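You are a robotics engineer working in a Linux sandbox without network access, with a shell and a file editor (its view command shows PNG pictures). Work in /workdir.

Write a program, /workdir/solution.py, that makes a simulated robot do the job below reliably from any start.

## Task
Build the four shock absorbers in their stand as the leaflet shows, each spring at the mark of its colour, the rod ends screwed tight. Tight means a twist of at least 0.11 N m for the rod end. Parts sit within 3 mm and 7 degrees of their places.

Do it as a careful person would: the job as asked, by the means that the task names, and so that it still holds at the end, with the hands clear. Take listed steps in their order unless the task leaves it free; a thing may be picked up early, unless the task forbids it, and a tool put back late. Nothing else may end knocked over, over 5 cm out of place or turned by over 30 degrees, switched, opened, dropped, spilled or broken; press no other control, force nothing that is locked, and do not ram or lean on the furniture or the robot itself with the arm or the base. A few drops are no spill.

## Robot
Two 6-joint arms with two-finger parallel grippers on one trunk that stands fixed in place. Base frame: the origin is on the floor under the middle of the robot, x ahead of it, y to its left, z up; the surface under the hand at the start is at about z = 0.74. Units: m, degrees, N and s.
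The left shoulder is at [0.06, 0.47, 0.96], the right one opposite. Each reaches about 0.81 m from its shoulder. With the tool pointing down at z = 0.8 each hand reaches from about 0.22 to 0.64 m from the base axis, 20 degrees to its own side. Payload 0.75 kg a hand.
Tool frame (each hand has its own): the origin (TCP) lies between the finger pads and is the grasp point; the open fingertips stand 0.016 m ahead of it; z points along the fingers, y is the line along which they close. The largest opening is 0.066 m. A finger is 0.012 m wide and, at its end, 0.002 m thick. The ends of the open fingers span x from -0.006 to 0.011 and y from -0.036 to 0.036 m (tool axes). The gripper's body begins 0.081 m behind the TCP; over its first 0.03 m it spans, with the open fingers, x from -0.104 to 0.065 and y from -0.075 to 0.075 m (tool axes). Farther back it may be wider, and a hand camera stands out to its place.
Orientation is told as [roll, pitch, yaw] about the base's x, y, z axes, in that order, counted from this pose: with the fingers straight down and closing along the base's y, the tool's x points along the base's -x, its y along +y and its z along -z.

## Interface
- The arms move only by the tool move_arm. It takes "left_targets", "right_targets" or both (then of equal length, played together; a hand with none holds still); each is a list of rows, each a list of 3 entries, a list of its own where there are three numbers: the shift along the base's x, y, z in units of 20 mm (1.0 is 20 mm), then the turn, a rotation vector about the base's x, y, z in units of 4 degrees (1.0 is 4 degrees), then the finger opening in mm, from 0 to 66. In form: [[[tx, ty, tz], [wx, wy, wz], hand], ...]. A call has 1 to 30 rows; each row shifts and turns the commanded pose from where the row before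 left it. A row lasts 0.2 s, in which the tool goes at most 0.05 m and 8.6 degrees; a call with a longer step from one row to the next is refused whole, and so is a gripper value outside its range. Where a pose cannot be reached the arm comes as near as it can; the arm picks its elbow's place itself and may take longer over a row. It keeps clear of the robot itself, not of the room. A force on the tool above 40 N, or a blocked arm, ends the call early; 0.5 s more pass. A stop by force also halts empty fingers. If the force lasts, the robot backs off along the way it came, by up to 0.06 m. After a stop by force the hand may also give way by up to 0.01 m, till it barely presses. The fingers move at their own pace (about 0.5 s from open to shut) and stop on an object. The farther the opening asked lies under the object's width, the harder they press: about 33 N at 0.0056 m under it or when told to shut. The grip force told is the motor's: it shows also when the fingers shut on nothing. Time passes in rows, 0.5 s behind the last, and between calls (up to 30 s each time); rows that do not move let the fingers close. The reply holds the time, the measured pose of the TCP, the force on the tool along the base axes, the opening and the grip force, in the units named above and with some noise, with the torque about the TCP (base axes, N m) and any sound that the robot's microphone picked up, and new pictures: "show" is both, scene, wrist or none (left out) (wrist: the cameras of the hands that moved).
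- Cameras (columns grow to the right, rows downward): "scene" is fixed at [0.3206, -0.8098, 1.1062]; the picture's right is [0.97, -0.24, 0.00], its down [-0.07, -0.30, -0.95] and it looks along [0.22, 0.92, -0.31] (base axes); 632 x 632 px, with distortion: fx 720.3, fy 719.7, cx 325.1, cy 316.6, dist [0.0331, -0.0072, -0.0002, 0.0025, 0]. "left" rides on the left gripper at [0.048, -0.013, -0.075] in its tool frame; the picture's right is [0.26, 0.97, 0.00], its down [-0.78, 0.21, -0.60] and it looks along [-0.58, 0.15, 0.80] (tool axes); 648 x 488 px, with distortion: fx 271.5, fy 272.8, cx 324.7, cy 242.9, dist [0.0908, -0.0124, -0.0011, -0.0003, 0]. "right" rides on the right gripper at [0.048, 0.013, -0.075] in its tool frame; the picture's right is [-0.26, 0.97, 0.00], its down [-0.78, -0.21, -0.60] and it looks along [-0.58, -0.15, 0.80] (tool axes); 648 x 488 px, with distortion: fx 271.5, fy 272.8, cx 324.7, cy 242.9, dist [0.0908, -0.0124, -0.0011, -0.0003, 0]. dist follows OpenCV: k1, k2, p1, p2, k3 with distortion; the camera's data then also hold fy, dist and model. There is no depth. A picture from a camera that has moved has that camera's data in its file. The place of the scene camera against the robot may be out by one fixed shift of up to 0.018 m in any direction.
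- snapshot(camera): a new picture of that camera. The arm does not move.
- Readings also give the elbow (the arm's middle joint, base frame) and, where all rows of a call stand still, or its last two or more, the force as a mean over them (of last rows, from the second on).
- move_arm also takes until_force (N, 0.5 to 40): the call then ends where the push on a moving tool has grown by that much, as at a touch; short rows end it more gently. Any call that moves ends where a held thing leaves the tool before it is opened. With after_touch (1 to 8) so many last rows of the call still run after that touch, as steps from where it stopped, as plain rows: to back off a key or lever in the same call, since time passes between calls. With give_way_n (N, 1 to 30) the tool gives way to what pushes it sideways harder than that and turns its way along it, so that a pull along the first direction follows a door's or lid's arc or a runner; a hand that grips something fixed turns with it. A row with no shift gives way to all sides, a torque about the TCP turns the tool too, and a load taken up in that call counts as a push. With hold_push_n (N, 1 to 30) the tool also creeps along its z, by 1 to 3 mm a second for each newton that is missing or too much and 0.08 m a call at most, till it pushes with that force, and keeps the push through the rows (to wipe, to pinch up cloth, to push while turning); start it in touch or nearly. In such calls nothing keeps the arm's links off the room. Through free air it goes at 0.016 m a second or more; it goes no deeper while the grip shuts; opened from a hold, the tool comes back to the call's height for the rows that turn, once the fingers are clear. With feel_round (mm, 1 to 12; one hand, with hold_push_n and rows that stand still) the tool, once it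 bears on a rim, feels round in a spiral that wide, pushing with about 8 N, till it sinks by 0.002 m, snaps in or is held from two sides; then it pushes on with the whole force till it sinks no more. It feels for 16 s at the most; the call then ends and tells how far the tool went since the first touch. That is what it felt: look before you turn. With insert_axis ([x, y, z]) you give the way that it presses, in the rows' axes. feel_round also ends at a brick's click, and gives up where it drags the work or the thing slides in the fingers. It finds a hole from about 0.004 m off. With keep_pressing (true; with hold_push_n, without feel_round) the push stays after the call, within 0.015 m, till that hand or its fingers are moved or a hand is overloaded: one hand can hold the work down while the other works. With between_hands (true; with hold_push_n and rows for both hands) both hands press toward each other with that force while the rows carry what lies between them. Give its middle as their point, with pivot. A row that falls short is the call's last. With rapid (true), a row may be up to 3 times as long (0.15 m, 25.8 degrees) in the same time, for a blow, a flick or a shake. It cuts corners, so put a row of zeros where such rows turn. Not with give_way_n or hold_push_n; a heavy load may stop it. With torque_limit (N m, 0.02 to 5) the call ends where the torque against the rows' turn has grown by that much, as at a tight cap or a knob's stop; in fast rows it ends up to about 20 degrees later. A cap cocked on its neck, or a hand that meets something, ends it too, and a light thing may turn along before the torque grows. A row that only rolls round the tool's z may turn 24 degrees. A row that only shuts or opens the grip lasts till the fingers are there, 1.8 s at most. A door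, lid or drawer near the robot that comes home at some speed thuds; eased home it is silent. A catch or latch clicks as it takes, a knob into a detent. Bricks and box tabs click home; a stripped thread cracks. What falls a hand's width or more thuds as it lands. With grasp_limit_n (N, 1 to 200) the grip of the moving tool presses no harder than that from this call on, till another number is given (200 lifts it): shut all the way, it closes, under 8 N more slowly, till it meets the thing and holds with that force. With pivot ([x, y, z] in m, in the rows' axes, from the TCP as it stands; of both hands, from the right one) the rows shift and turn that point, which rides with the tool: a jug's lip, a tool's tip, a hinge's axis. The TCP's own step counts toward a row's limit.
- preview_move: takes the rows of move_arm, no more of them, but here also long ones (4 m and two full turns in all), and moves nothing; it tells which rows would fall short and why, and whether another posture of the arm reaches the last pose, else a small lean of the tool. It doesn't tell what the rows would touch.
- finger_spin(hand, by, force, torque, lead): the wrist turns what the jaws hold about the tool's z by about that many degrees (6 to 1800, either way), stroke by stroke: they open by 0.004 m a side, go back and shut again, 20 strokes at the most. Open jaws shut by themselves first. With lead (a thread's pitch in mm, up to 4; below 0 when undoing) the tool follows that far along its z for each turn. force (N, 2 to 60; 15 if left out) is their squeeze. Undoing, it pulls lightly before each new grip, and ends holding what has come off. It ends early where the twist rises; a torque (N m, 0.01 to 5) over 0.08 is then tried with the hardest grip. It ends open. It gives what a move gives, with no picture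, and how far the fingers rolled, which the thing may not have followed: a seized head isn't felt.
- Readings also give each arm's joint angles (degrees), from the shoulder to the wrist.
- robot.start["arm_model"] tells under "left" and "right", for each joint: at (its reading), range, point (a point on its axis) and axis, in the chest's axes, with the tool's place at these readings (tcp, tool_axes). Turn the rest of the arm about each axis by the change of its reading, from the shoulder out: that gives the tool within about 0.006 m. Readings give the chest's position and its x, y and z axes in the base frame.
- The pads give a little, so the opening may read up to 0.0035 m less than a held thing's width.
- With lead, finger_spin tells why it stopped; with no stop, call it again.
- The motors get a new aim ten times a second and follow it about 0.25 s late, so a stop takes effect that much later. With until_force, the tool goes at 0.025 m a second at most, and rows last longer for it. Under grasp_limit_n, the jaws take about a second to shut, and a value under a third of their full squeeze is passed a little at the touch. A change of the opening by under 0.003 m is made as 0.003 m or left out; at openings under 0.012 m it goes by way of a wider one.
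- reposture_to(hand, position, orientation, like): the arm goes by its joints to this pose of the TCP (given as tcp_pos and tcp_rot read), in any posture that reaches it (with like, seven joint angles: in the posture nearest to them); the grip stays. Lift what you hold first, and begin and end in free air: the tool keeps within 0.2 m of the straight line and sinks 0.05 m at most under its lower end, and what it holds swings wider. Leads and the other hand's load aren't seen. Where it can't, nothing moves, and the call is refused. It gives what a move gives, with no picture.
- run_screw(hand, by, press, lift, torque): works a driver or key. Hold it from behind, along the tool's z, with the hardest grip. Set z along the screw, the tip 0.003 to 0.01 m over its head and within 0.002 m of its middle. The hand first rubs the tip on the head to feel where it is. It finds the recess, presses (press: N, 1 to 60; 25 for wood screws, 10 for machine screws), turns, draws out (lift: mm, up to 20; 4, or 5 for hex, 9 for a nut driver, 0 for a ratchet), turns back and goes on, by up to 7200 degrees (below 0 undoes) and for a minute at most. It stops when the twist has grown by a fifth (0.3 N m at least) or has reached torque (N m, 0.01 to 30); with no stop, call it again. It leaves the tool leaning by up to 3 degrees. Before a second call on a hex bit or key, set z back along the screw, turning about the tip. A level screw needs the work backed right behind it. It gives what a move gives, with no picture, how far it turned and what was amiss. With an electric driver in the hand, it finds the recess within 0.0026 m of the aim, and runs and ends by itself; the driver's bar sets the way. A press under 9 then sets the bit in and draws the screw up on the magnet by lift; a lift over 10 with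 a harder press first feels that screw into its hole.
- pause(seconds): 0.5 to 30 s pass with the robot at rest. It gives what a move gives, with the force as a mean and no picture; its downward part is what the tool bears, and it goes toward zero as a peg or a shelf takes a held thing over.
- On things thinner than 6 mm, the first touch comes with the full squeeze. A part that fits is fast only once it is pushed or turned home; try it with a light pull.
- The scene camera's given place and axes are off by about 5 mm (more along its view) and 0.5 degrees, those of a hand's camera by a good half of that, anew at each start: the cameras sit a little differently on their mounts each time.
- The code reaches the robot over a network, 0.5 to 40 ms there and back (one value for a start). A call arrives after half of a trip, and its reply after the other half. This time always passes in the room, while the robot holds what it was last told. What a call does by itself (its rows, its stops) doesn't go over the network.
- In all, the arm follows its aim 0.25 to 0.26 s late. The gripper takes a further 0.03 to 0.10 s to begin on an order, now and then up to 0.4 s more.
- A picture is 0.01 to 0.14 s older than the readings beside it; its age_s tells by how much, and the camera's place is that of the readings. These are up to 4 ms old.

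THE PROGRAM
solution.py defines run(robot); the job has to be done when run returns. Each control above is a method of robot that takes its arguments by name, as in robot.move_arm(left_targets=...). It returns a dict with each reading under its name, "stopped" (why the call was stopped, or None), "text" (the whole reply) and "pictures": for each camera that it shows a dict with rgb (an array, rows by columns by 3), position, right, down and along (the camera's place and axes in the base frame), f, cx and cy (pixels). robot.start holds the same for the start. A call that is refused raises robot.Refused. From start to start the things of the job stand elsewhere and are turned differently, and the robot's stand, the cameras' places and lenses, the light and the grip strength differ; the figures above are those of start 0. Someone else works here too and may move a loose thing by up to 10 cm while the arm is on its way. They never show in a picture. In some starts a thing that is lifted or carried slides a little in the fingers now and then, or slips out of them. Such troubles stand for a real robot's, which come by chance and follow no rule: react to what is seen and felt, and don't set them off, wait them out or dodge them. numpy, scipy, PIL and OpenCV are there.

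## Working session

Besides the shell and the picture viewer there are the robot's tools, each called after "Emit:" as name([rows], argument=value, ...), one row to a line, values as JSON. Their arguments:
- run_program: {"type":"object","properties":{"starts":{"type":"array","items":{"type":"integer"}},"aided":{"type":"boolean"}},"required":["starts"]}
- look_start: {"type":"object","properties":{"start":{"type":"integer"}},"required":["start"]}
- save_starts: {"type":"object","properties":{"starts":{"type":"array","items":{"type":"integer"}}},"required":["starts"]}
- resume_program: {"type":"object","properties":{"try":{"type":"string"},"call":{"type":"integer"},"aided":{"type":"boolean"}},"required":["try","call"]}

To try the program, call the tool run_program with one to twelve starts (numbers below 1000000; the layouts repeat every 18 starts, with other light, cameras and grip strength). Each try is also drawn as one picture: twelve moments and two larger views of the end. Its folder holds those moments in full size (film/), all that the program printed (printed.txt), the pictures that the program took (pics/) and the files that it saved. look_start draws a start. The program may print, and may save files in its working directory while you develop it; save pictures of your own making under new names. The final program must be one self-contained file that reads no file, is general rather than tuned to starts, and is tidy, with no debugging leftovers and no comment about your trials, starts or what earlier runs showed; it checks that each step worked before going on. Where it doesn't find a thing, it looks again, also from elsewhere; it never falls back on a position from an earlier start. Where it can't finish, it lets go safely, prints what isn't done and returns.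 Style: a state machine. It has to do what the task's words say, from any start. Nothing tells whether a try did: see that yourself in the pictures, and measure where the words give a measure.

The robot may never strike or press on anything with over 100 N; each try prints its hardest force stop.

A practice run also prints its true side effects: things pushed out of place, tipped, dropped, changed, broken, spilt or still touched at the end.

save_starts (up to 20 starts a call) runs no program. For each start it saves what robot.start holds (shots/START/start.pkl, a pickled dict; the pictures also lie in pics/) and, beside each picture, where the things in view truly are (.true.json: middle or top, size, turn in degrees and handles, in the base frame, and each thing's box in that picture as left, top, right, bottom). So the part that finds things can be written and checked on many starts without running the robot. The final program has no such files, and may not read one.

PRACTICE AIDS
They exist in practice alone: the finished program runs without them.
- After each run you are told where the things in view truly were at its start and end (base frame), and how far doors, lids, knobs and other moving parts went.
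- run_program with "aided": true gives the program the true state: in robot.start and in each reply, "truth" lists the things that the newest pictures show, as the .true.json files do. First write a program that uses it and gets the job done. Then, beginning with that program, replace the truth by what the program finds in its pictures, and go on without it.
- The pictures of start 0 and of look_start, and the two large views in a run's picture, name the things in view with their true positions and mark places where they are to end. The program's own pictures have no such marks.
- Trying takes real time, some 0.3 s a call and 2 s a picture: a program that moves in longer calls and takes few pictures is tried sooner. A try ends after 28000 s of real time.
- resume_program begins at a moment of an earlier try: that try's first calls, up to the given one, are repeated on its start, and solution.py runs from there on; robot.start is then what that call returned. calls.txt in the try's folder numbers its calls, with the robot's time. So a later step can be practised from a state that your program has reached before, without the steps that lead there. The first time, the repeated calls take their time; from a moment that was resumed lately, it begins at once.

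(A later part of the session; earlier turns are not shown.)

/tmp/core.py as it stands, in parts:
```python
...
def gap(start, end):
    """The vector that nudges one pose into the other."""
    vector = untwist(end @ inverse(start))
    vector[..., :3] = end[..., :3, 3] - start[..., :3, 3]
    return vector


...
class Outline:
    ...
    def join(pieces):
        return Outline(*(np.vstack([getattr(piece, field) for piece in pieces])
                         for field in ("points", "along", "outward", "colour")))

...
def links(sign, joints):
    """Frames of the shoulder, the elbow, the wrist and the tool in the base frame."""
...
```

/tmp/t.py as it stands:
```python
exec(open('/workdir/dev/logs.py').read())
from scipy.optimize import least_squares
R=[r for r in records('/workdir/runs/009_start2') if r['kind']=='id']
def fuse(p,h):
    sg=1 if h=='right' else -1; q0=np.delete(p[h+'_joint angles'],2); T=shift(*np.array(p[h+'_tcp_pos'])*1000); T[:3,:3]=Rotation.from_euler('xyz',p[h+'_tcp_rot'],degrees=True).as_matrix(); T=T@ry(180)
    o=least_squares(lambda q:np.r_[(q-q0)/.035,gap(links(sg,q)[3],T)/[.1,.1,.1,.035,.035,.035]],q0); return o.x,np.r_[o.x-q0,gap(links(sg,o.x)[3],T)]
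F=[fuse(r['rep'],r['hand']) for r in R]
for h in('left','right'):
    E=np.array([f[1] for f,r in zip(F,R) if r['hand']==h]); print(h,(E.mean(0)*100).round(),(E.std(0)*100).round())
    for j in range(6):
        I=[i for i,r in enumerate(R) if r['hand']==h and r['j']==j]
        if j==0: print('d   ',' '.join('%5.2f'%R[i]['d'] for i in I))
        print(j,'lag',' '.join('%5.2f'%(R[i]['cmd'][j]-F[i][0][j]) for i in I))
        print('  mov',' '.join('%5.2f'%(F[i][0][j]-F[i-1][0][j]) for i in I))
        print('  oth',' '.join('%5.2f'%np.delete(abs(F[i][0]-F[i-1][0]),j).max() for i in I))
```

```bash
cd /workdir; cat >> /tmp/t.py <<'E'
print()
for h,j in(('left',0),('left',1),('right',0),('right',4)):
    sg=1 if h=='right' else -1
    for i in [i for i,r in enumerate(R) if r['hand']==h and r['j']==j]:
        c=links(sg,R[i]['cmd'])[3]; g=gap(links(sg,F[i][0])[3],c); print(h[0],j,'%5.2f'%R[i]['d'],' '.join('%5.2f'%x for x in R[i]['cmd']-F[i][0]),'|',' '.join('%5.1f'%x for x in g[:3]),'|',' '.join('%5.1f'%x for x in R[i]['rep'][h+'_ft_force']),'|',' '.join('%5.2f'%x for x in R[i]['rep'][h+'_moment']))
E
python /tmp/t.py | tail -84
```

```text
l 0  1.08  0.05 -0.56 -0.51 -0.71 -0.17  0.20 |   1.8  -2.6  11.0 |  -2.4   2.5   2.8 |  0.08  0.06  0.35
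l 0  0.00  0.04 -0.58 -0.50 -0.72 -0.20  0.20 |   1.9  -2.6  11.0 |  -3.0   2.0   1.5 |  0.05  0.09  0.37
l 0  0.00  0.04 -0.58 -0.50 -0.72 -0.20  0.20 |   1.9  -2.6  11.1 |  -2.2   1.7   3.1 |  0.06  0.08  0.30
l 0  0.10  0.15 -0.58 -0.51 -0.72 -0.14  0.19 |   1.3  -3.4  11.2 |  -5.3   5.2   1.5 |  0.03  0.02  0.17
l 0  0.10  0.22 -0.62 -0.49 -0.72 -0.15  0.18 |   0.8  -4.1  11.4 |  -6.0   6.3   1.8 | -0.02  0.03  0.01
l 0  0.20  0.11 -0.62 -0.48 -0.21 -0.21 -0.23 |   0.8  -3.0  10.0 |  -5.8   5.4   1.4 |  0.19 -0.09  0.21
l 0  0.00  0.11 -0.61 -0.49 -0.30 -0.11 -0.13 |   0.9  -2.7  10.3 |  -4.3   5.8   1.4 |  0.19 -0.11  0.23
l 0  0.12  0.22 -0.63 -0.44 -0.41 -0.11 -0.10 |   0.3  -3.7  10.5 |  -1.2   1.8   1.0 |  0.09 -0.12  0.01
l 0 -0.10  0.13 -0.65 -0.43 -0.41 -0.10 -0.10 |   0.8  -2.8  10.6 |  -0.7   1.5   2.1 |  0.14 -0.09  0.19
l 0 -0.10  0.02 -0.63 -0.47 -0.40 -0.08 -0.12 |   1.5  -1.8  10.7 |  -0.3  -0.6   2.2 |  0.10 -0.09  0.30
l 0 -0.10 -0.06 -0.66 -0.48 -0.40  0.17 -0.12 |   1.9  -0.2  11.3 |   0.6  -2.5   1.4 |  0.13 -0.01  0.29
l 0 -0.10 -0.16 -0.67 -0.49 -0.39  0.21 -0.11 |   2.4   0.8  11.4 |   1.5  -2.3   1.6 |  0.10 -0.02  0.32
l 0 -0.10 -0.09 -0.69 -0.49 -0.36  0.40 -0.11 |   1.9   0.8  11.7 |   4.6  -5.7   1.2 |  0.05  0.03  0.34
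l 0 -0.10 -0.19 -0.68 -0.47 -0.40 -0.01  0.08 |   2.7   0.4  11.2 |  -6.9   7.8   0.8 | -0.11  0.00 -0.28
l 0 -0.50 -0.15 -0.68 -0.53 -0.27  0.11  0.07 |   2.3   0.3  11.4 |   3.7  -5.3   1.2 |  0.04  0.03  0.37
l 0  0.00 -0.15 -0.68 -0.56 -0.26  0.14  0.07 |   2.4   0.4  11.6 |   4.6  -4.5   0.6 |  0.04  0.05  0.32
l 0  0.00 -0.15 -0.69 -0.55 -0.27  0.10  0.07 |   2.4   0.3  11.7 |   3.2  -5.2   1.6 |  0.01  0.06  0.34
l 0  0.08 -0.05 -0.68 -0.57 -0.31  0.17  0.07 |   1.9  -0.5  11.8 |  -0.5   0.9   1.9 |  0.03  0.06  0.27
l 0  0.10  0.05 -0.68 -0.59 -0.29  0.21  0.08 |   1.3  -1.4  11.9 |  -1.7   1.4   0.6 |  0.00  0.04  0.12
l 0  0.10  0.14 -0.69 -0.57 -0.30  0.18  0.09 |   0.8  -2.3  11.9 |  -1.7   4.5   0.1 | -0.12  0.02 -0.20
l 0 -0.74 -0.20 -0.70 -0.59 -0.27  0.18 -0.21 |   2.7   0.9  12.0 |   0.1  -1.1   1.8 | -0.02  0.11  0.13
l 1  2.60 -0.12 -0.35 -0.63 -0.08  0.21 -0.01 |   2.4   0.1   8.0 |  -4.9   4.7   2.9 |  0.14 -0.13  0.10
l 1  0.00 -0.13 -0.38 -0.60 -0.09  0.17 -0.01 |   2.4   0.0   8.2 |  -5.5   5.0   2.9 |  0.14 -0.15  0.10
l 1  0.00 -0.13 -0.39 -0.60 -0.09  0.17 -0.02 |   2.4   0.0   8.3 |  -6.0   4.5   2.7 |  0.15 -0.16  0.12
l 1  0.10 -0.13 -0.34 -0.61 -0.08  0.18 -0.02 |   2.4   0.1   7.8 |  -5.5   4.5   2.4 |  0.08 -0.05  0.05
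l 1  0.10 -0.11 -0.31 -0.59 -0.10  0.21 -0.00 |   2.3   0.0   7.5 |  -4.7   4.3   3.4 |  0.09  0.00  0.07
l 1  0.20 -0.08 -0.27 -0.60 -0.10  0.20 -0.30 |   2.1  -0.2   7.1 |  -3.6   2.6   3.9 |  0.01  0.06  0.17
l 1  0.00 -0.08 -0.28 -0.60 -0.10  0.21 -0.30 |   2.2  -0.2   7.2 |  -3.6   2.7   4.0 |  0.04  0.07  0.18
l 1 -1.40 -0.09 -1.68 -0.60 -0.20  0.18  0.07 |   2.7  -0.7  22.2 |   7.4  -7.4  -4.3 |  0.01  0.02  0.01
l 1 -0.10 -0.07 -1.73 -0.61 -0.21  0.20  0.07 |   2.6  -0.8  22.9 |   2.0  -2.1  -4.1 |  0.07 -0.09 -0.07
l 1 -0.10 -0.07 -1.80 -0.60 -0.33  0.20  0.27 |   2.7  -0.9  23.9 |   1.6  -1.3  -4.7 |  0.03 -0.07 -0.12
l 1 -0.10 -0.07 -1.89 -0.58 -0.40  0.20  0.37 |   2.8  -0.9  24.9 |   1.6  -2.4  -5.0 |  0.00 -0.06 -0.14
l 1 -0.10 -0.09 -1.95 -0.57 -0.09  0.19 -0.22 |   2.5  -0.5  24.7 |  11.6 -11.5  -6.5 | -0.02 -0.01  0.01
l 1 -0.10 -0.08 -2.00 -0.59 -0.11  0.19 -0.23 |   2.5  -0.6  25.4 |   9.5  -9.0  -5.7 |  0.03 -0.07 -0.02
l 1 -0.10 -0.07 -2.07 -0.59 -0.11  0.22 -0.03 |   2.4  -0.7  26.1 |   7.7  -9.5  -6.4 |  0.05 -0.08 -0.11
l 1 -0.50 -0.08 -2.17 -0.56 -0.39  0.20  0.38 |   2.6  -0.6  27.7 |   7.9  -7.6  -6.8 | -0.13  0.12 -0.01
l 1  0.00 -0.08 -2.16 -0.54 -0.36  0.18  0.37 |   2.5  -0.6  27.4 |   7.8  -7.6  -7.2 | -0.09  0.12 -0.04
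l 1  0.00 -0.06 -2.12 -0.58 -0.31  0.19  0.36 |   2.5  -0.8  27.2 |   7.8  -7.3  -6.6 | -0.15  0.09 -0.04
l 1  1.60 -0.06 -0.52 -0.59 -0.19  0.22 -0.22 |   2.1  -0.4   9.9 |   0.3  -1.2   3.5 |  0.00  0.04  0.31
l 1  0.10 -0.07 -0.45 -0.59 -0.10  0.18 -0.35 |   2.0  -0.5   8.9 |  -0.2  -0.2   2.7 |  0.03  0.08  0.31
l 1  0.10 -0.06 -0.39 -0.56 -0.58  0.22  0.20 |   2.5  -0.5   9.3 |  -8.1   8.3   2.0 |  0.07 -0.07 -0.04
l 1 -1.50 -0.06 -1.84 -0.57 -0.67  0.21  0.38 |   2.8  -0.9  25.1 |   3.8  -4.5  -6.3 |  0.01  0.01 -0.01
r 0  1.08  0.03 -0.39 -0.79  0.08  0.19  0.06 |   2.3   3.3   8.9 |  -3.4  -4.9   1.3 |  0.02  0.04  0.01
r 0  0.00  0.02 -0.39 -0.81  0.07  0.19  0.06 |   2.4   3.3   9.0 |  -7.0  -5.9   1.0 |  0.18 -0.17 -0.11
r 0  0.00  0.02 -0.40 -0.78  0.08  0.13  0.06 |   2.4   3.3   9.0 |  -7.1  -5.7   1.4 |  0.13 -0.16 -0.11
r 0  0.10  0.12 -0.41 -0.76  0.09  0.12  0.10 |   1.6   3.9   8.9 |  -5.3  -6.9   1.0 |  0.13 -0.01 -0.06
r 0  0.10  0.11 -0.44 -0.74  0.14  0.12 -0.08 |   1.6   3.9   9.1 |  -4.1  -3.7   1.5 |  0.11  0.07 -0.02
r 0  0.20  0.19 -0.41 -0.77  0.11 -0.08  0.10 |   1.6   4.7   9.3 |  -6.8  -6.7  -0.2 |  0.08 -0.28 -0.04
r 0  0.00  0.19 -0.44 -0.72  0.12 -0.10  0.10 |   1.6   4.5   9.3 |  -7.5  -6.0   1.1 |  0.05 -0.28 -0.02
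r 0  0.12  0.21 -0.46 -0.69  0.11 -0.11  0.10 |   1.3   4.6   9.3 |  -7.6  -9.7  -0.6 |  0.18 -0.18 -0.06
r 0 -0.10  0.10 -0.48 -0.61  0.12 -0.19  0.09 |   2.2   3.7   9.2 |  -7.8  -8.1   0.5 |  0.17 -0.22 -0.11
r 0 -0.10 -0.00 -0.50 -0.57  0.10 -0.29  0.17 |   3.1   3.0   9.2 |  -9.6  -9.2   0.8 |  0.03 -0.25 -0.04
r 0 -0.10 -0.09 -0.54 -0.53 -0.03  0.25  0.37 |   2.3   1.5   8.6 |   1.9   3.0   3.3 | -0.21  0.08  0.17
r 0 -0.10 -0.11 -0.53 -0.59 -0.10  0.28  0.39 |   2.6   1.4   8.7 |  -1.6  -0.3   3.2 | -0.11  0.00  0.06
r 0 -0.10 -0.08 -0.51 -0.62 -0.09  0.26  0.40 |   2.6   1.7   8.7 |  -1.9  -1.6   1.6 |  0.00 -0.19 -0.03
r 0 -0.10 -0.09 -0.54 -0.59 -0.10  0.28  0.40 |   2.5   1.5   8.8 |  -2.0  -1.1   0.6 |  0.02 -0.26 -0.04
r 0 -0.50 -0.07 -0.55 -0.58 -0.14  0.30  0.35 |   2.3   1.6   8.8 |  -1.1  -1.3   1.5 |  0.08  0.08 -0.02
r 0  0.00 -0.06 -0.56 -0.59 -0.14  0.30  0.35 |   2.3   1.6   8.9 |  -1.3  -2.1   1.6 |  0.04  0.08 -0.04
r 0  0.00 -0.06 -0.56 -0.59 -0.14  0.30  0.35 |   2.3   1.6   8.9 |  -1.3  -1.3   1.5 |  0.04  0.07  0.00
r 0  0.08  0.01 -0.58 -0.58 -0.14  0.29  0.35 |   1.8   2.1   9.1 |  -1.4  -2.4   0.9 |  0.05  0.06 -0.01
r 0  0.10  0.11 -0.59 -0.57 -0.09  0.29  0.18 |   0.9   2.8   9.2 |  -7.2  -7.1   0.7 |  0.17 -0.15 -0.12
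r 0  0.10  0.10 -0.58 -0.56 -0.09  0.22  0.17 |   1.1   2.7   9.1 |  -4.9  -5.9  -0.8 |  0.13 -0.03 -0.06
r 0 -0.74 -0.09 -0.57 -0.59 -0.10  0.09  0.19 |   3.1   1.8   9.4 |  -3.5  -1.9   0.0 |  0.05 -0.19 -0.11
r 4  1.48 -0.05 -1.30 -0.41  0.23 -0.21 -0.23 |   3.6   3.2  15.9 |  -2.2  -2.0  -1.8 |  0.05 -0.30 -0.05
r 4  0.00 -0.05 -1.28 -0.40  0.22 -0.21 -0.24 |   3.6   3.1  15.7 |  -1.1  -1.9  -2.6 |  0.02 -0.31 -0.02
r 4  0.00 -0.04 -1.30 -0.35  0.23 -0.24 -0.24 |   3.4   3.0  15.6 |  -1.1  -0.9  -2.5 |  0.04 -0.28 -0.06
r 4  0.10 -0.05 -1.28 -0.35  0.22 -0.12 -0.23 |   3.1   2.8  15.2 |  -2.1  -0.8  -2.4 |  0.05 -0.26 -0.03
r 4  0.10 -0.02 -1.29 -0.34  0.23 -0.02 -0.22 |   2.5   2.8  15.1 |  -1.6  -0.9  -1.5 |  0.08 -0.23 -0.02
r 4  0.20 -0.02 -1.28 -0.34  0.13  0.17 -0.23 |   2.1   2.4  14.7 |   4.6   5.3  -0.9 | -0.12  0.00  0.10
r 4  0.00 -0.01 -1.25 -0.36  0.13  0.17 -0.23 |   2.1   2.5  14.6 |   5.0   5.2  -0.6 | -0.17  0.02  0.10
r 4 -0.28 -0.01 -1.25 -0.36  0.13 -0.11 -0.23 |   2.9   2.9  15.0 |  -1.0   0.0  -2.0 |  0.02 -0.22 -0.05
r 4 -0.10 -0.01 -1.24 -0.35  0.13 -0.21 -0.23 |   3.1   3.0  14.9 |  -0.7  -1.2  -1.7 |  0.03 -0.18 -0.01
r 4 -0.10 -0.03 -1.25 -0.32  0.15  0.02 -0.22 |   2.4   2.5  14.5 |   5.0   4.5  -1.4 | -0.05  0.30  0.04
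r 4 -0.10 -0.03 -1.25 -0.32  0.25 -0.08 -0.22 |   2.6   2.7  14.7 |  -1.3  -1.8  -2.1 |  0.14 -0.01 -0.12
r 4 -0.10 -0.02 -1.24 -0.31  0.25 -0.18 -0.22 |   2.8   2.9  14.7 |  -1.3  -1.3  -2.4 |  0.11 -0.03 -0.11
r 4 -0.10 -0.03 -1.23 -0.30  0.24 -0.26 -0.21 |   3.1   2.9  14.6 |  -1.3  -1.2  -2.6 |  0.14 -0.04 -0.09
r 4 -0.10 -0.02 -1.22 -0.30  0.24 -0.36 -0.21 |   3.3   3.0  14.7 |  -1.6  -0.6  -3.0 |  0.08 -0.04 -0.10
r 4 -0.50 -0.03 -1.22 -0.27  0.13  0.17  0.05 |   1.8   2.0  13.8 |   4.9   4.4  -0.2 | -0.05  0.28  0.05
r 4  0.00 -0.04 -1.20 -0.32  0.14  0.18  0.09 |   2.0   2.1  13.8 |   5.4   3.8  -0.4 | -0.06  0.23  0.10
r 4  0.00 -0.04 -1.20 -0.32  0.14  0.18  0.09 |   2.0   2.1  13.8 |   4.5   3.7  -1.5 | -0.06  0.25  0.06
r 4  0.48 -0.05 -1.18 -0.34  0.21  0.27 -0.02 |   1.8   2.1  13.7 |   2.9   2.8  -1.3 |  0.21 -0.16 -0.13
r 4  0.10 -0.05 -1.17 -0.35  0.21  0.36 -0.02 |   1.6   2.0  13.5 |   3.9   2.8  -1.9 |  0.17 -0.11 -0.11
r 4  0.10 -0.03 -1.19 -0.33  0.34 -0.03 -0.11 |   2.4   2.8  14.2 |  -2.2  -1.4  -1.6 |  0.21 -0.13 -0.17
r 4 -0.94 -0.02 -1.18 -0.32  0.22  0.02  0.07 |   2.2   2.5  13.9 |   4.3   2.8   0.4 | -0.06  0.25  0.06
```

```bash
cd /workdir && ls && ls src dev runs && wc -l src/* dev/*
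```

```text
build.sh
dev
pics
runs
shots
solution.py
src
start0
dev:
an2.py
an3.py
an4.py
an5.py
an6.py
cam.py
core_loader.py
crops.py
e1.py
e2.py
e3.py
e4.py
e5.py
fingerfit.pkl
fingerfit.py
harness.py
kin.py
lag.py
lib0.py
logs.py
p1.py
p2.py
p3.py
probe.py
standfit.pkl
standfit.py

runs:
002_start0
003_start0
003_start3
004_start0
004_start10
004_start3
004_start6
005_start10
006_start10
007_start0
008_start2
009_start2

src:
10_geometry.py
20_vision.py
30_arm.py
40_stand.py
50_parts.py
60_plan.py
    136 src/10_geometry.py
    179 src/20_vision.py
    278 src/30_arm.py
     69 src/40_stand.py
     71 src/50_parts.py
     65 src/60_plan.py
     12 dev/an2.py
     22 dev/an3.py
     25 dev/an4.py
      7 dev/an5.py
     19 dev/an6.py
     26 dev/cam.py
      4 dev/core_loader.py
     20 dev/crops.py
     25 dev/e1.py
     24 dev/e2.py
     21 dev/e3.py
     14 dev/e4.py
     17 dev/e5.py
     12 dev/fingerfit.pkl
     62 dev/fingerfit.py
     42 dev/harness.py
     29 dev/kin.py
     14 dev/lag.py
     72 dev/lib0.py
     47 dev/logs.py
     11 dev/p1.py
     13 dev/p2.py
     17 dev/p3.py
     90 dev/probe.py
   5860 dev/standfit.pkl
     99 dev/standfit.py
   7402 total
```

```bash
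cd /workdir && cat src/10_geometry.py src/20_vision.py
```

```text
"""Build four shock absorbers in their stand.

Lengths are in mm, angles in degrees, poses are 4 x 4 matrices. The world frame sits on the board under
the middle of the stand: z up, y along the row of slots toward the red mark.
"""
import itertools

import cv2
import numpy as np
from scipy.spatial import ConvexHull
from scipy.spatial.transform import Rotation

cv2.setNumThreads(1)
UP = np.array([0.0, 0.0, 1.0])


# ---------------------------------------------------------------- geometry

def spin(axis, degrees):
    """Turn about the x, y or z axis (0, 1, 2); takes arrays of angles too."""
    angle = np.radians(np.asarray(degrees, float))
    pose = np.tile(np.eye(4), angle.shape + (1, 1))
    i, j = (axis + 1) % 3, (axis + 2) % 3
    pose[..., i, i] = pose[..., j, j] = np.cos(angle)
    pose[..., j, i] = np.sin(angle)
    pose[..., i, j] = -np.sin(angle)
    return pose


def rx(degrees):
    return spin(0, degrees)


def ry(degrees):
    return spin(1, degrees)


def rz(degrees):
    return spin(2, degrees)


def shift(x, y, z):
    pose = np.eye(4)
    pose[:3, 3] = x, y, z
    return pose


def inverse(pose):
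    return np.linalg.inv(pose)


def carry(pose, points):
    """Points of a frame, given in that frame's parent."""
    return np.asarray(points, float) @ np.swapaxes(pose[..., :3, :3], -1, -2) + (
        pose[..., None, :3, 3] if pose.ndim > 2 else pose[:3, 3])


def twist(vector):
    """Pose from a shift and a rotation vector."""
    pose = shift(*vector[:3])
    pose[:3, :3] = cv2.Rodrigues(np.radians(np.asarray(vector[3:], float)))[0]
    return pose


def untwist(pose):
    turn = Rotation.from_matrix(pose[..., :3, :3]).as_rotvec(degrees=True)
    return np.concatenate([pose[..., :3, 3], turn], -1)


def nudged(pose, vector):
    """The pose shifted, and turned about its own origin, along its parent's axes."""
    moved = twist(np.r_[0, 0, 0, vector[3:]]) @ pose
    moved[:3, 3] = pose[:3, 3] + vector[:3]
    return moved


def gap(start, end):
    """The vector that nudges one pose into the other."""
    vector = untwist(end @ inverse(start))
    vector[..., :3] = end[..., :3, 3] - start[..., :3, 3]
    return vector


def length(vector):
    return np.linalg.norm(vector, axis=-1)


def unit(vector):
    return vector / np.maximum(length(vector), 1e-12)[..., None]


def angle_between(a, b):
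    return np.degrees(np.arccos(np.clip((unit(a) * unit(b)).sum(-1), -1, 1)))


def box_corners(xs, ys, zs):
    return np.array(list(itertools.product(xs, ys, zs)), float)


def ring_points(radius, z, count):
    angle = np.arange(count) * 2 * np.pi / count
    return np.c_[radius * np.cos(angle), radius * np.sin(angle), np.full(count, float(z))]


class Solid:
    """A convex body, kept as the planes of its faces."""

    def __init__(self, corners, planes=None):
        self.corners = np.asarray(corners, float)
        self.planes = np.unique(ConvexHull(corners).equations.round(6), axis=0) if planes is None else planes

    def at(self, pose):
        return Solid(carry(pose, self.corners), self.planes @ inverse(pose))

    def distance(self, points):
        """Distance from the nearest face's plane; negative inside."""
        return (points @ self.planes[:, :3].T + self.planes[:, 3]).max(-1)

    def hides(self, eye, points, margin):
        """Which lines of sight pass through the body grown by the margin."""
        room = margin - (self.planes[:, :3] @ eye + self.planes[:, 3])
        rate = (points - eye) @ self.planes[:, :3].T
        reach = room / np.where(abs(rate) < 1e-9, 1e-9, rate)
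        enter = np.where(rate < 0, reach, 0).max(-1)
        leave = np.where(rate >= 0, reach, 1).min(-1)
        return np.maximum(enter, 0) < np.minimum(leave, 1)


def box(xs, ys, zs):
    return Solid(box_corners(xs, ys, zs))


def drum(radius, low, high, sides=16):
    return Solid(np.vstack([ring_points(radius, low, sides), ring_points(radius, high, sides)]))


# ---------------------------------------------------------------- pictures

def sample(image, pixels):
    """Interpolated values of an image at an array of (column, row) places."""
    flat = pixels.reshape(-1, 2).astype(np.float32)
    padded = np.resize(flat, (len(flat) // 1024 + 1, 1024, 2))
    values = cv2.remap(image, padded, None, cv2.INTER_LINEAR, borderMode=cv2.BORDER_REPLICATE)
    return values.reshape((-1,) + image.shape[2:])[:len(flat)].reshape(pixels.shape[:-1] + image.shape[2:])


class View:
    """A picture, the pose of its camera, and the bodies known to be in the way."""

    def __init__(self, picture, pose, screens=()):
        self.rgb = np.asarray(picture["rgb"])[..., :3].astype(np.float32)
        self.focal = np.array([picture["f"], picture.get("fy", picture["f"])])
        self.centre = np.array([picture["cx"], picture["cy"]])
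        self.lens = np.array(picture.get("dist", [0, 0, 0, 0, 0]), float)
        self.pose = pose
        self.screens = list(screens)

    @property
    def eye(self):
        return self.pose[:3, 3]

    def move_to(self, pose):
        """Correct the camera's pose; the screens ride along."""
        change = pose @ inverse(self.pose)
        self.screens = [screen.at(change) for screen in self.screens]
        self.pose = pose

    def project(self, points):
        local = (points - self.eye) @ self.pose[:3, :3]
        depth = np.maximum(local[..., 2], 1e-3)
        x, y = np.clip(local[..., 0] / depth, -2, 2), np.clip(local[..., 1] / depth, -2, 2)
        k1, k2, p1, p2, k3 = self.lens
        r2 = np.minimum(x * x + y * y, 3.0)
        scale = 1 + r2 * (k1 + r2 * (k2 + r2 * k3))
        u = x * scale + 2 * p1 * x * y + p2 * (r2 + 2 * x * x)
        v = y * scale + 2 * p2 * x * y + p1 * (r2 + 2 * y * y)
        return np.stack([u, v], -1) * self.focal + self.centre

    def rays(self, pixels):
        matrix = np.array([[self.focal[0], 0, self.centre[0]], [0, self.focal[1], self.centre[1]], [0, 0, 1]])
        flat = cv2.undistortPointsIter(np.array(pixels, float).reshape(-1, 1, 2), matrix, self.lens, None, None,
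                                       (cv2.TERM_CRITERIA_COUNT, 20, 0)).reshape(-1, 2)
        return np.c_[flat, np.ones(len(flat))] @ self.pose[:3, :3].T

    def on_level(self, pixels, z):
        rays = self.rays(pixels)
        return self.eye + rays * (z - self.eye[2]) / np.minimum(rays[:, 2:], -1e-3)

    def shows(self, points, others=(), margin=1.0):
        """Which points lie in the picture with nothing known in front of them."""
        pixels = self.project(points)
        seen = ((pixels > 3) & (pixels < np.array(self.rgb.shape[1::-1]) - 4)).all(-1)
        for solid in itertools.chain(self.screens, others):
            seen[seen] = ~solid.hides(self.eye, points[seen], margin)
        return seen


class Outline:
    """Points on a body's edges, with the edge's direction, its outer side, and the change of colour across it.

    The colour is a weighting of red, green and blue that rises outward; all zeros stands for any change.
    """

    def __init__(self, points, along, outward, colour):
        self.points, self.along, self.outward, self.colour = (
            np.array(np.broadcast_to(np.asarray(a, float), np.shape(points))) for a in (points, along, outward, colour))

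    def __getitem__(self, keep):
        return Outline(self.points[keep], self.along[keep], self.outward[keep], self.colour[keep])

    def __len__(self):
        return len(self.points)

    def at(self, pose):
        turn = pose[:3, :3].T
        return Outline(carry(pose, self.points), self.along @ turn, self.outward @ turn, self.colour)

    @staticmethod
    def join(pieces):
        return Outline(*(np.vstack([getattr(piece, field) for piece in pieces])
                         for field in ("points", "along", "outward", "colour")))

    @staticmethod
    def line(start, end, count, outward, colour):
        start, end = np.array(start, float), np.array(end, float)
        return Outline(np.linspace(start, end, count + 2)[1:-1], unit(end - start), outward, colour)

    @staticmethod
    def rectangle(xs, ys, z, counts, colour):
        return Outline.join(
            [Outline.line((x, ys[0], z), (x, ys[1], z), counts[0], (side, 0, 0), colour) for x, side in zip(xs, (-1, 1))]
            + [Outline.line((xs[0], y, z), (xs[1], y, z), counts[1], (0, side, 0), colour) for y, side in zip(ys, (-1, 1))])

    def traced(self, view):
        """Pixels, and unit vectors along and across the edge in the picture."""
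        pixels = view.project(self.points)
        along = unit(view.project(self.points + 0.1 * self.along) - pixels)
        across = along[:, ::-1] * [1, -1]
        side = ((view.project(self.points + 0.1 * self.outward) - pixels) * across).sum(1)
        return pixels, along, across * np.where(side < 0, -1, 1)[:, None]


ANY = np.zeros(3)
LIGHTER = np.full(3, 0.5)
DARKER = -LIGHTER
EDGE_STEP = 0.5


def edge_profiles(view, outline, radius):
    """Strength of the expected edge at offsets across each outline point."""
    pixels, along, across = outline.traced(view)
    offsets = np.arange(-radius - 1.5, radius + 1.51, EDGE_STEP)
    places = pixels[:, None] + across[:, None] * offsets[:, None]
    profile = sum(sample(view.rgb, places + k * along[:, None]) for k in (-1, 0, 1)) / 3
    change = profile[:, 2:] - profile[:, :-2]
    signed = (change * outline.colour[:, None]).sum(2)
    strength = np.where(outline.colour.any(1)[:, None], signed, length(change))
    return pixels, across, offsets[1:-1], strength


def find_edges(view, outline, radius, weakest=4.0):
    """The edge nearest each outline point: where it is, the way across it, and whether there is one."""
    pixels, across, offsets, strength = edge_profiles(view, outline, radius)
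    before, here, after = strength[:, :-2], strength[:, 1:-1], strength[:, 2:]
    peaks = np.where((here >= before) & (here >= after) & (here > weakest), np.sqrt(abs(here)), 0)
    rows = np.arange(len(pixels))
    best = np.argmax(peaks * np.exp(-0.5 * (offsets[1:-1] / radius) ** 2), 1)
    a, b, c = before[rows, best], here[rows, best], after[rows, best]
    offset = offsets[1:-1][best] + EDGE_STEP * np.clip((a - c) / (2 * (a - 2 * b + c) - 1e-9), -1, 1)
    return pixels + across * offset[:, None], across, peaks[rows, best] > 0


def edge_slopes(view, points, across, pivot):
    """Pixels across the edge for each mm and degree by which the body is nudged."""
    pixels = view.project(points)
    slope = np.stack([((view.project(points + 0.01 * e) - pixels) * across).sum(1) / 0.01 for e in np.eye(3)], 1)
    return np.hstack([slope, np.radians(np.cross(points - pivot, slope))])


class Fit:
    """A pose, its covariance as a nudge, and how many outline points were looked for and found."""

    def __init__(self, pose, spread, sought=0, found=0):
        self.pose, self.sought, self.found = pose, sought, found
        self.spread = np.diag(np.square(spread)) if np.ndim(spread) == 1 else spread

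    @property
    def share(self):
        return self.found / max(self.sought, 1)


EDGE_NOISE = 0.7


def fit_outline(view, outline_at, guess, radii, weakest=4.0):
    """Pull a pose onto the picture's edges, in ever narrower searches; outline_at gives the visible outline."""
    prior = np.linalg.inv(guess.spread)
    pose, weight, miss, outline = guess.pose, prior, np.zeros(0), ()
    for radius in radii:
        outline = outline_at(pose)
        if len(outline) < 6:
            return Fit(guess.pose, guess.spread)
        targets, across, present = find_edges(view, outline, radius, weakest)
        own = carry(inverse(pose), outline.points[present])
        targets, across = targets[present], across[present]
        for scale in (radius / 2, radius / 3, radius / 4, radius / 4):
            points = carry(pose, own)
            miss = ((targets - view.project(points)) * across).sum(1)
            slopes = edge_slopes(view, points, across, pose[:3, 3])
            trust = 1 / (1 + (miss / scale) ** 2) / max(EDGE_NOISE, scale) ** 2
            weight = prior + slopes.T @ (slopes * trust[:, None])
            pose = nudged(pose, np.linalg.solve(weight, slopes.T @ (miss * trust) + prior @ gap(pose, guess.pose)))
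    return Fit(pose, np.linalg.inv(weight), len(outline), int((abs(miss) < 0.8).sum()))
```

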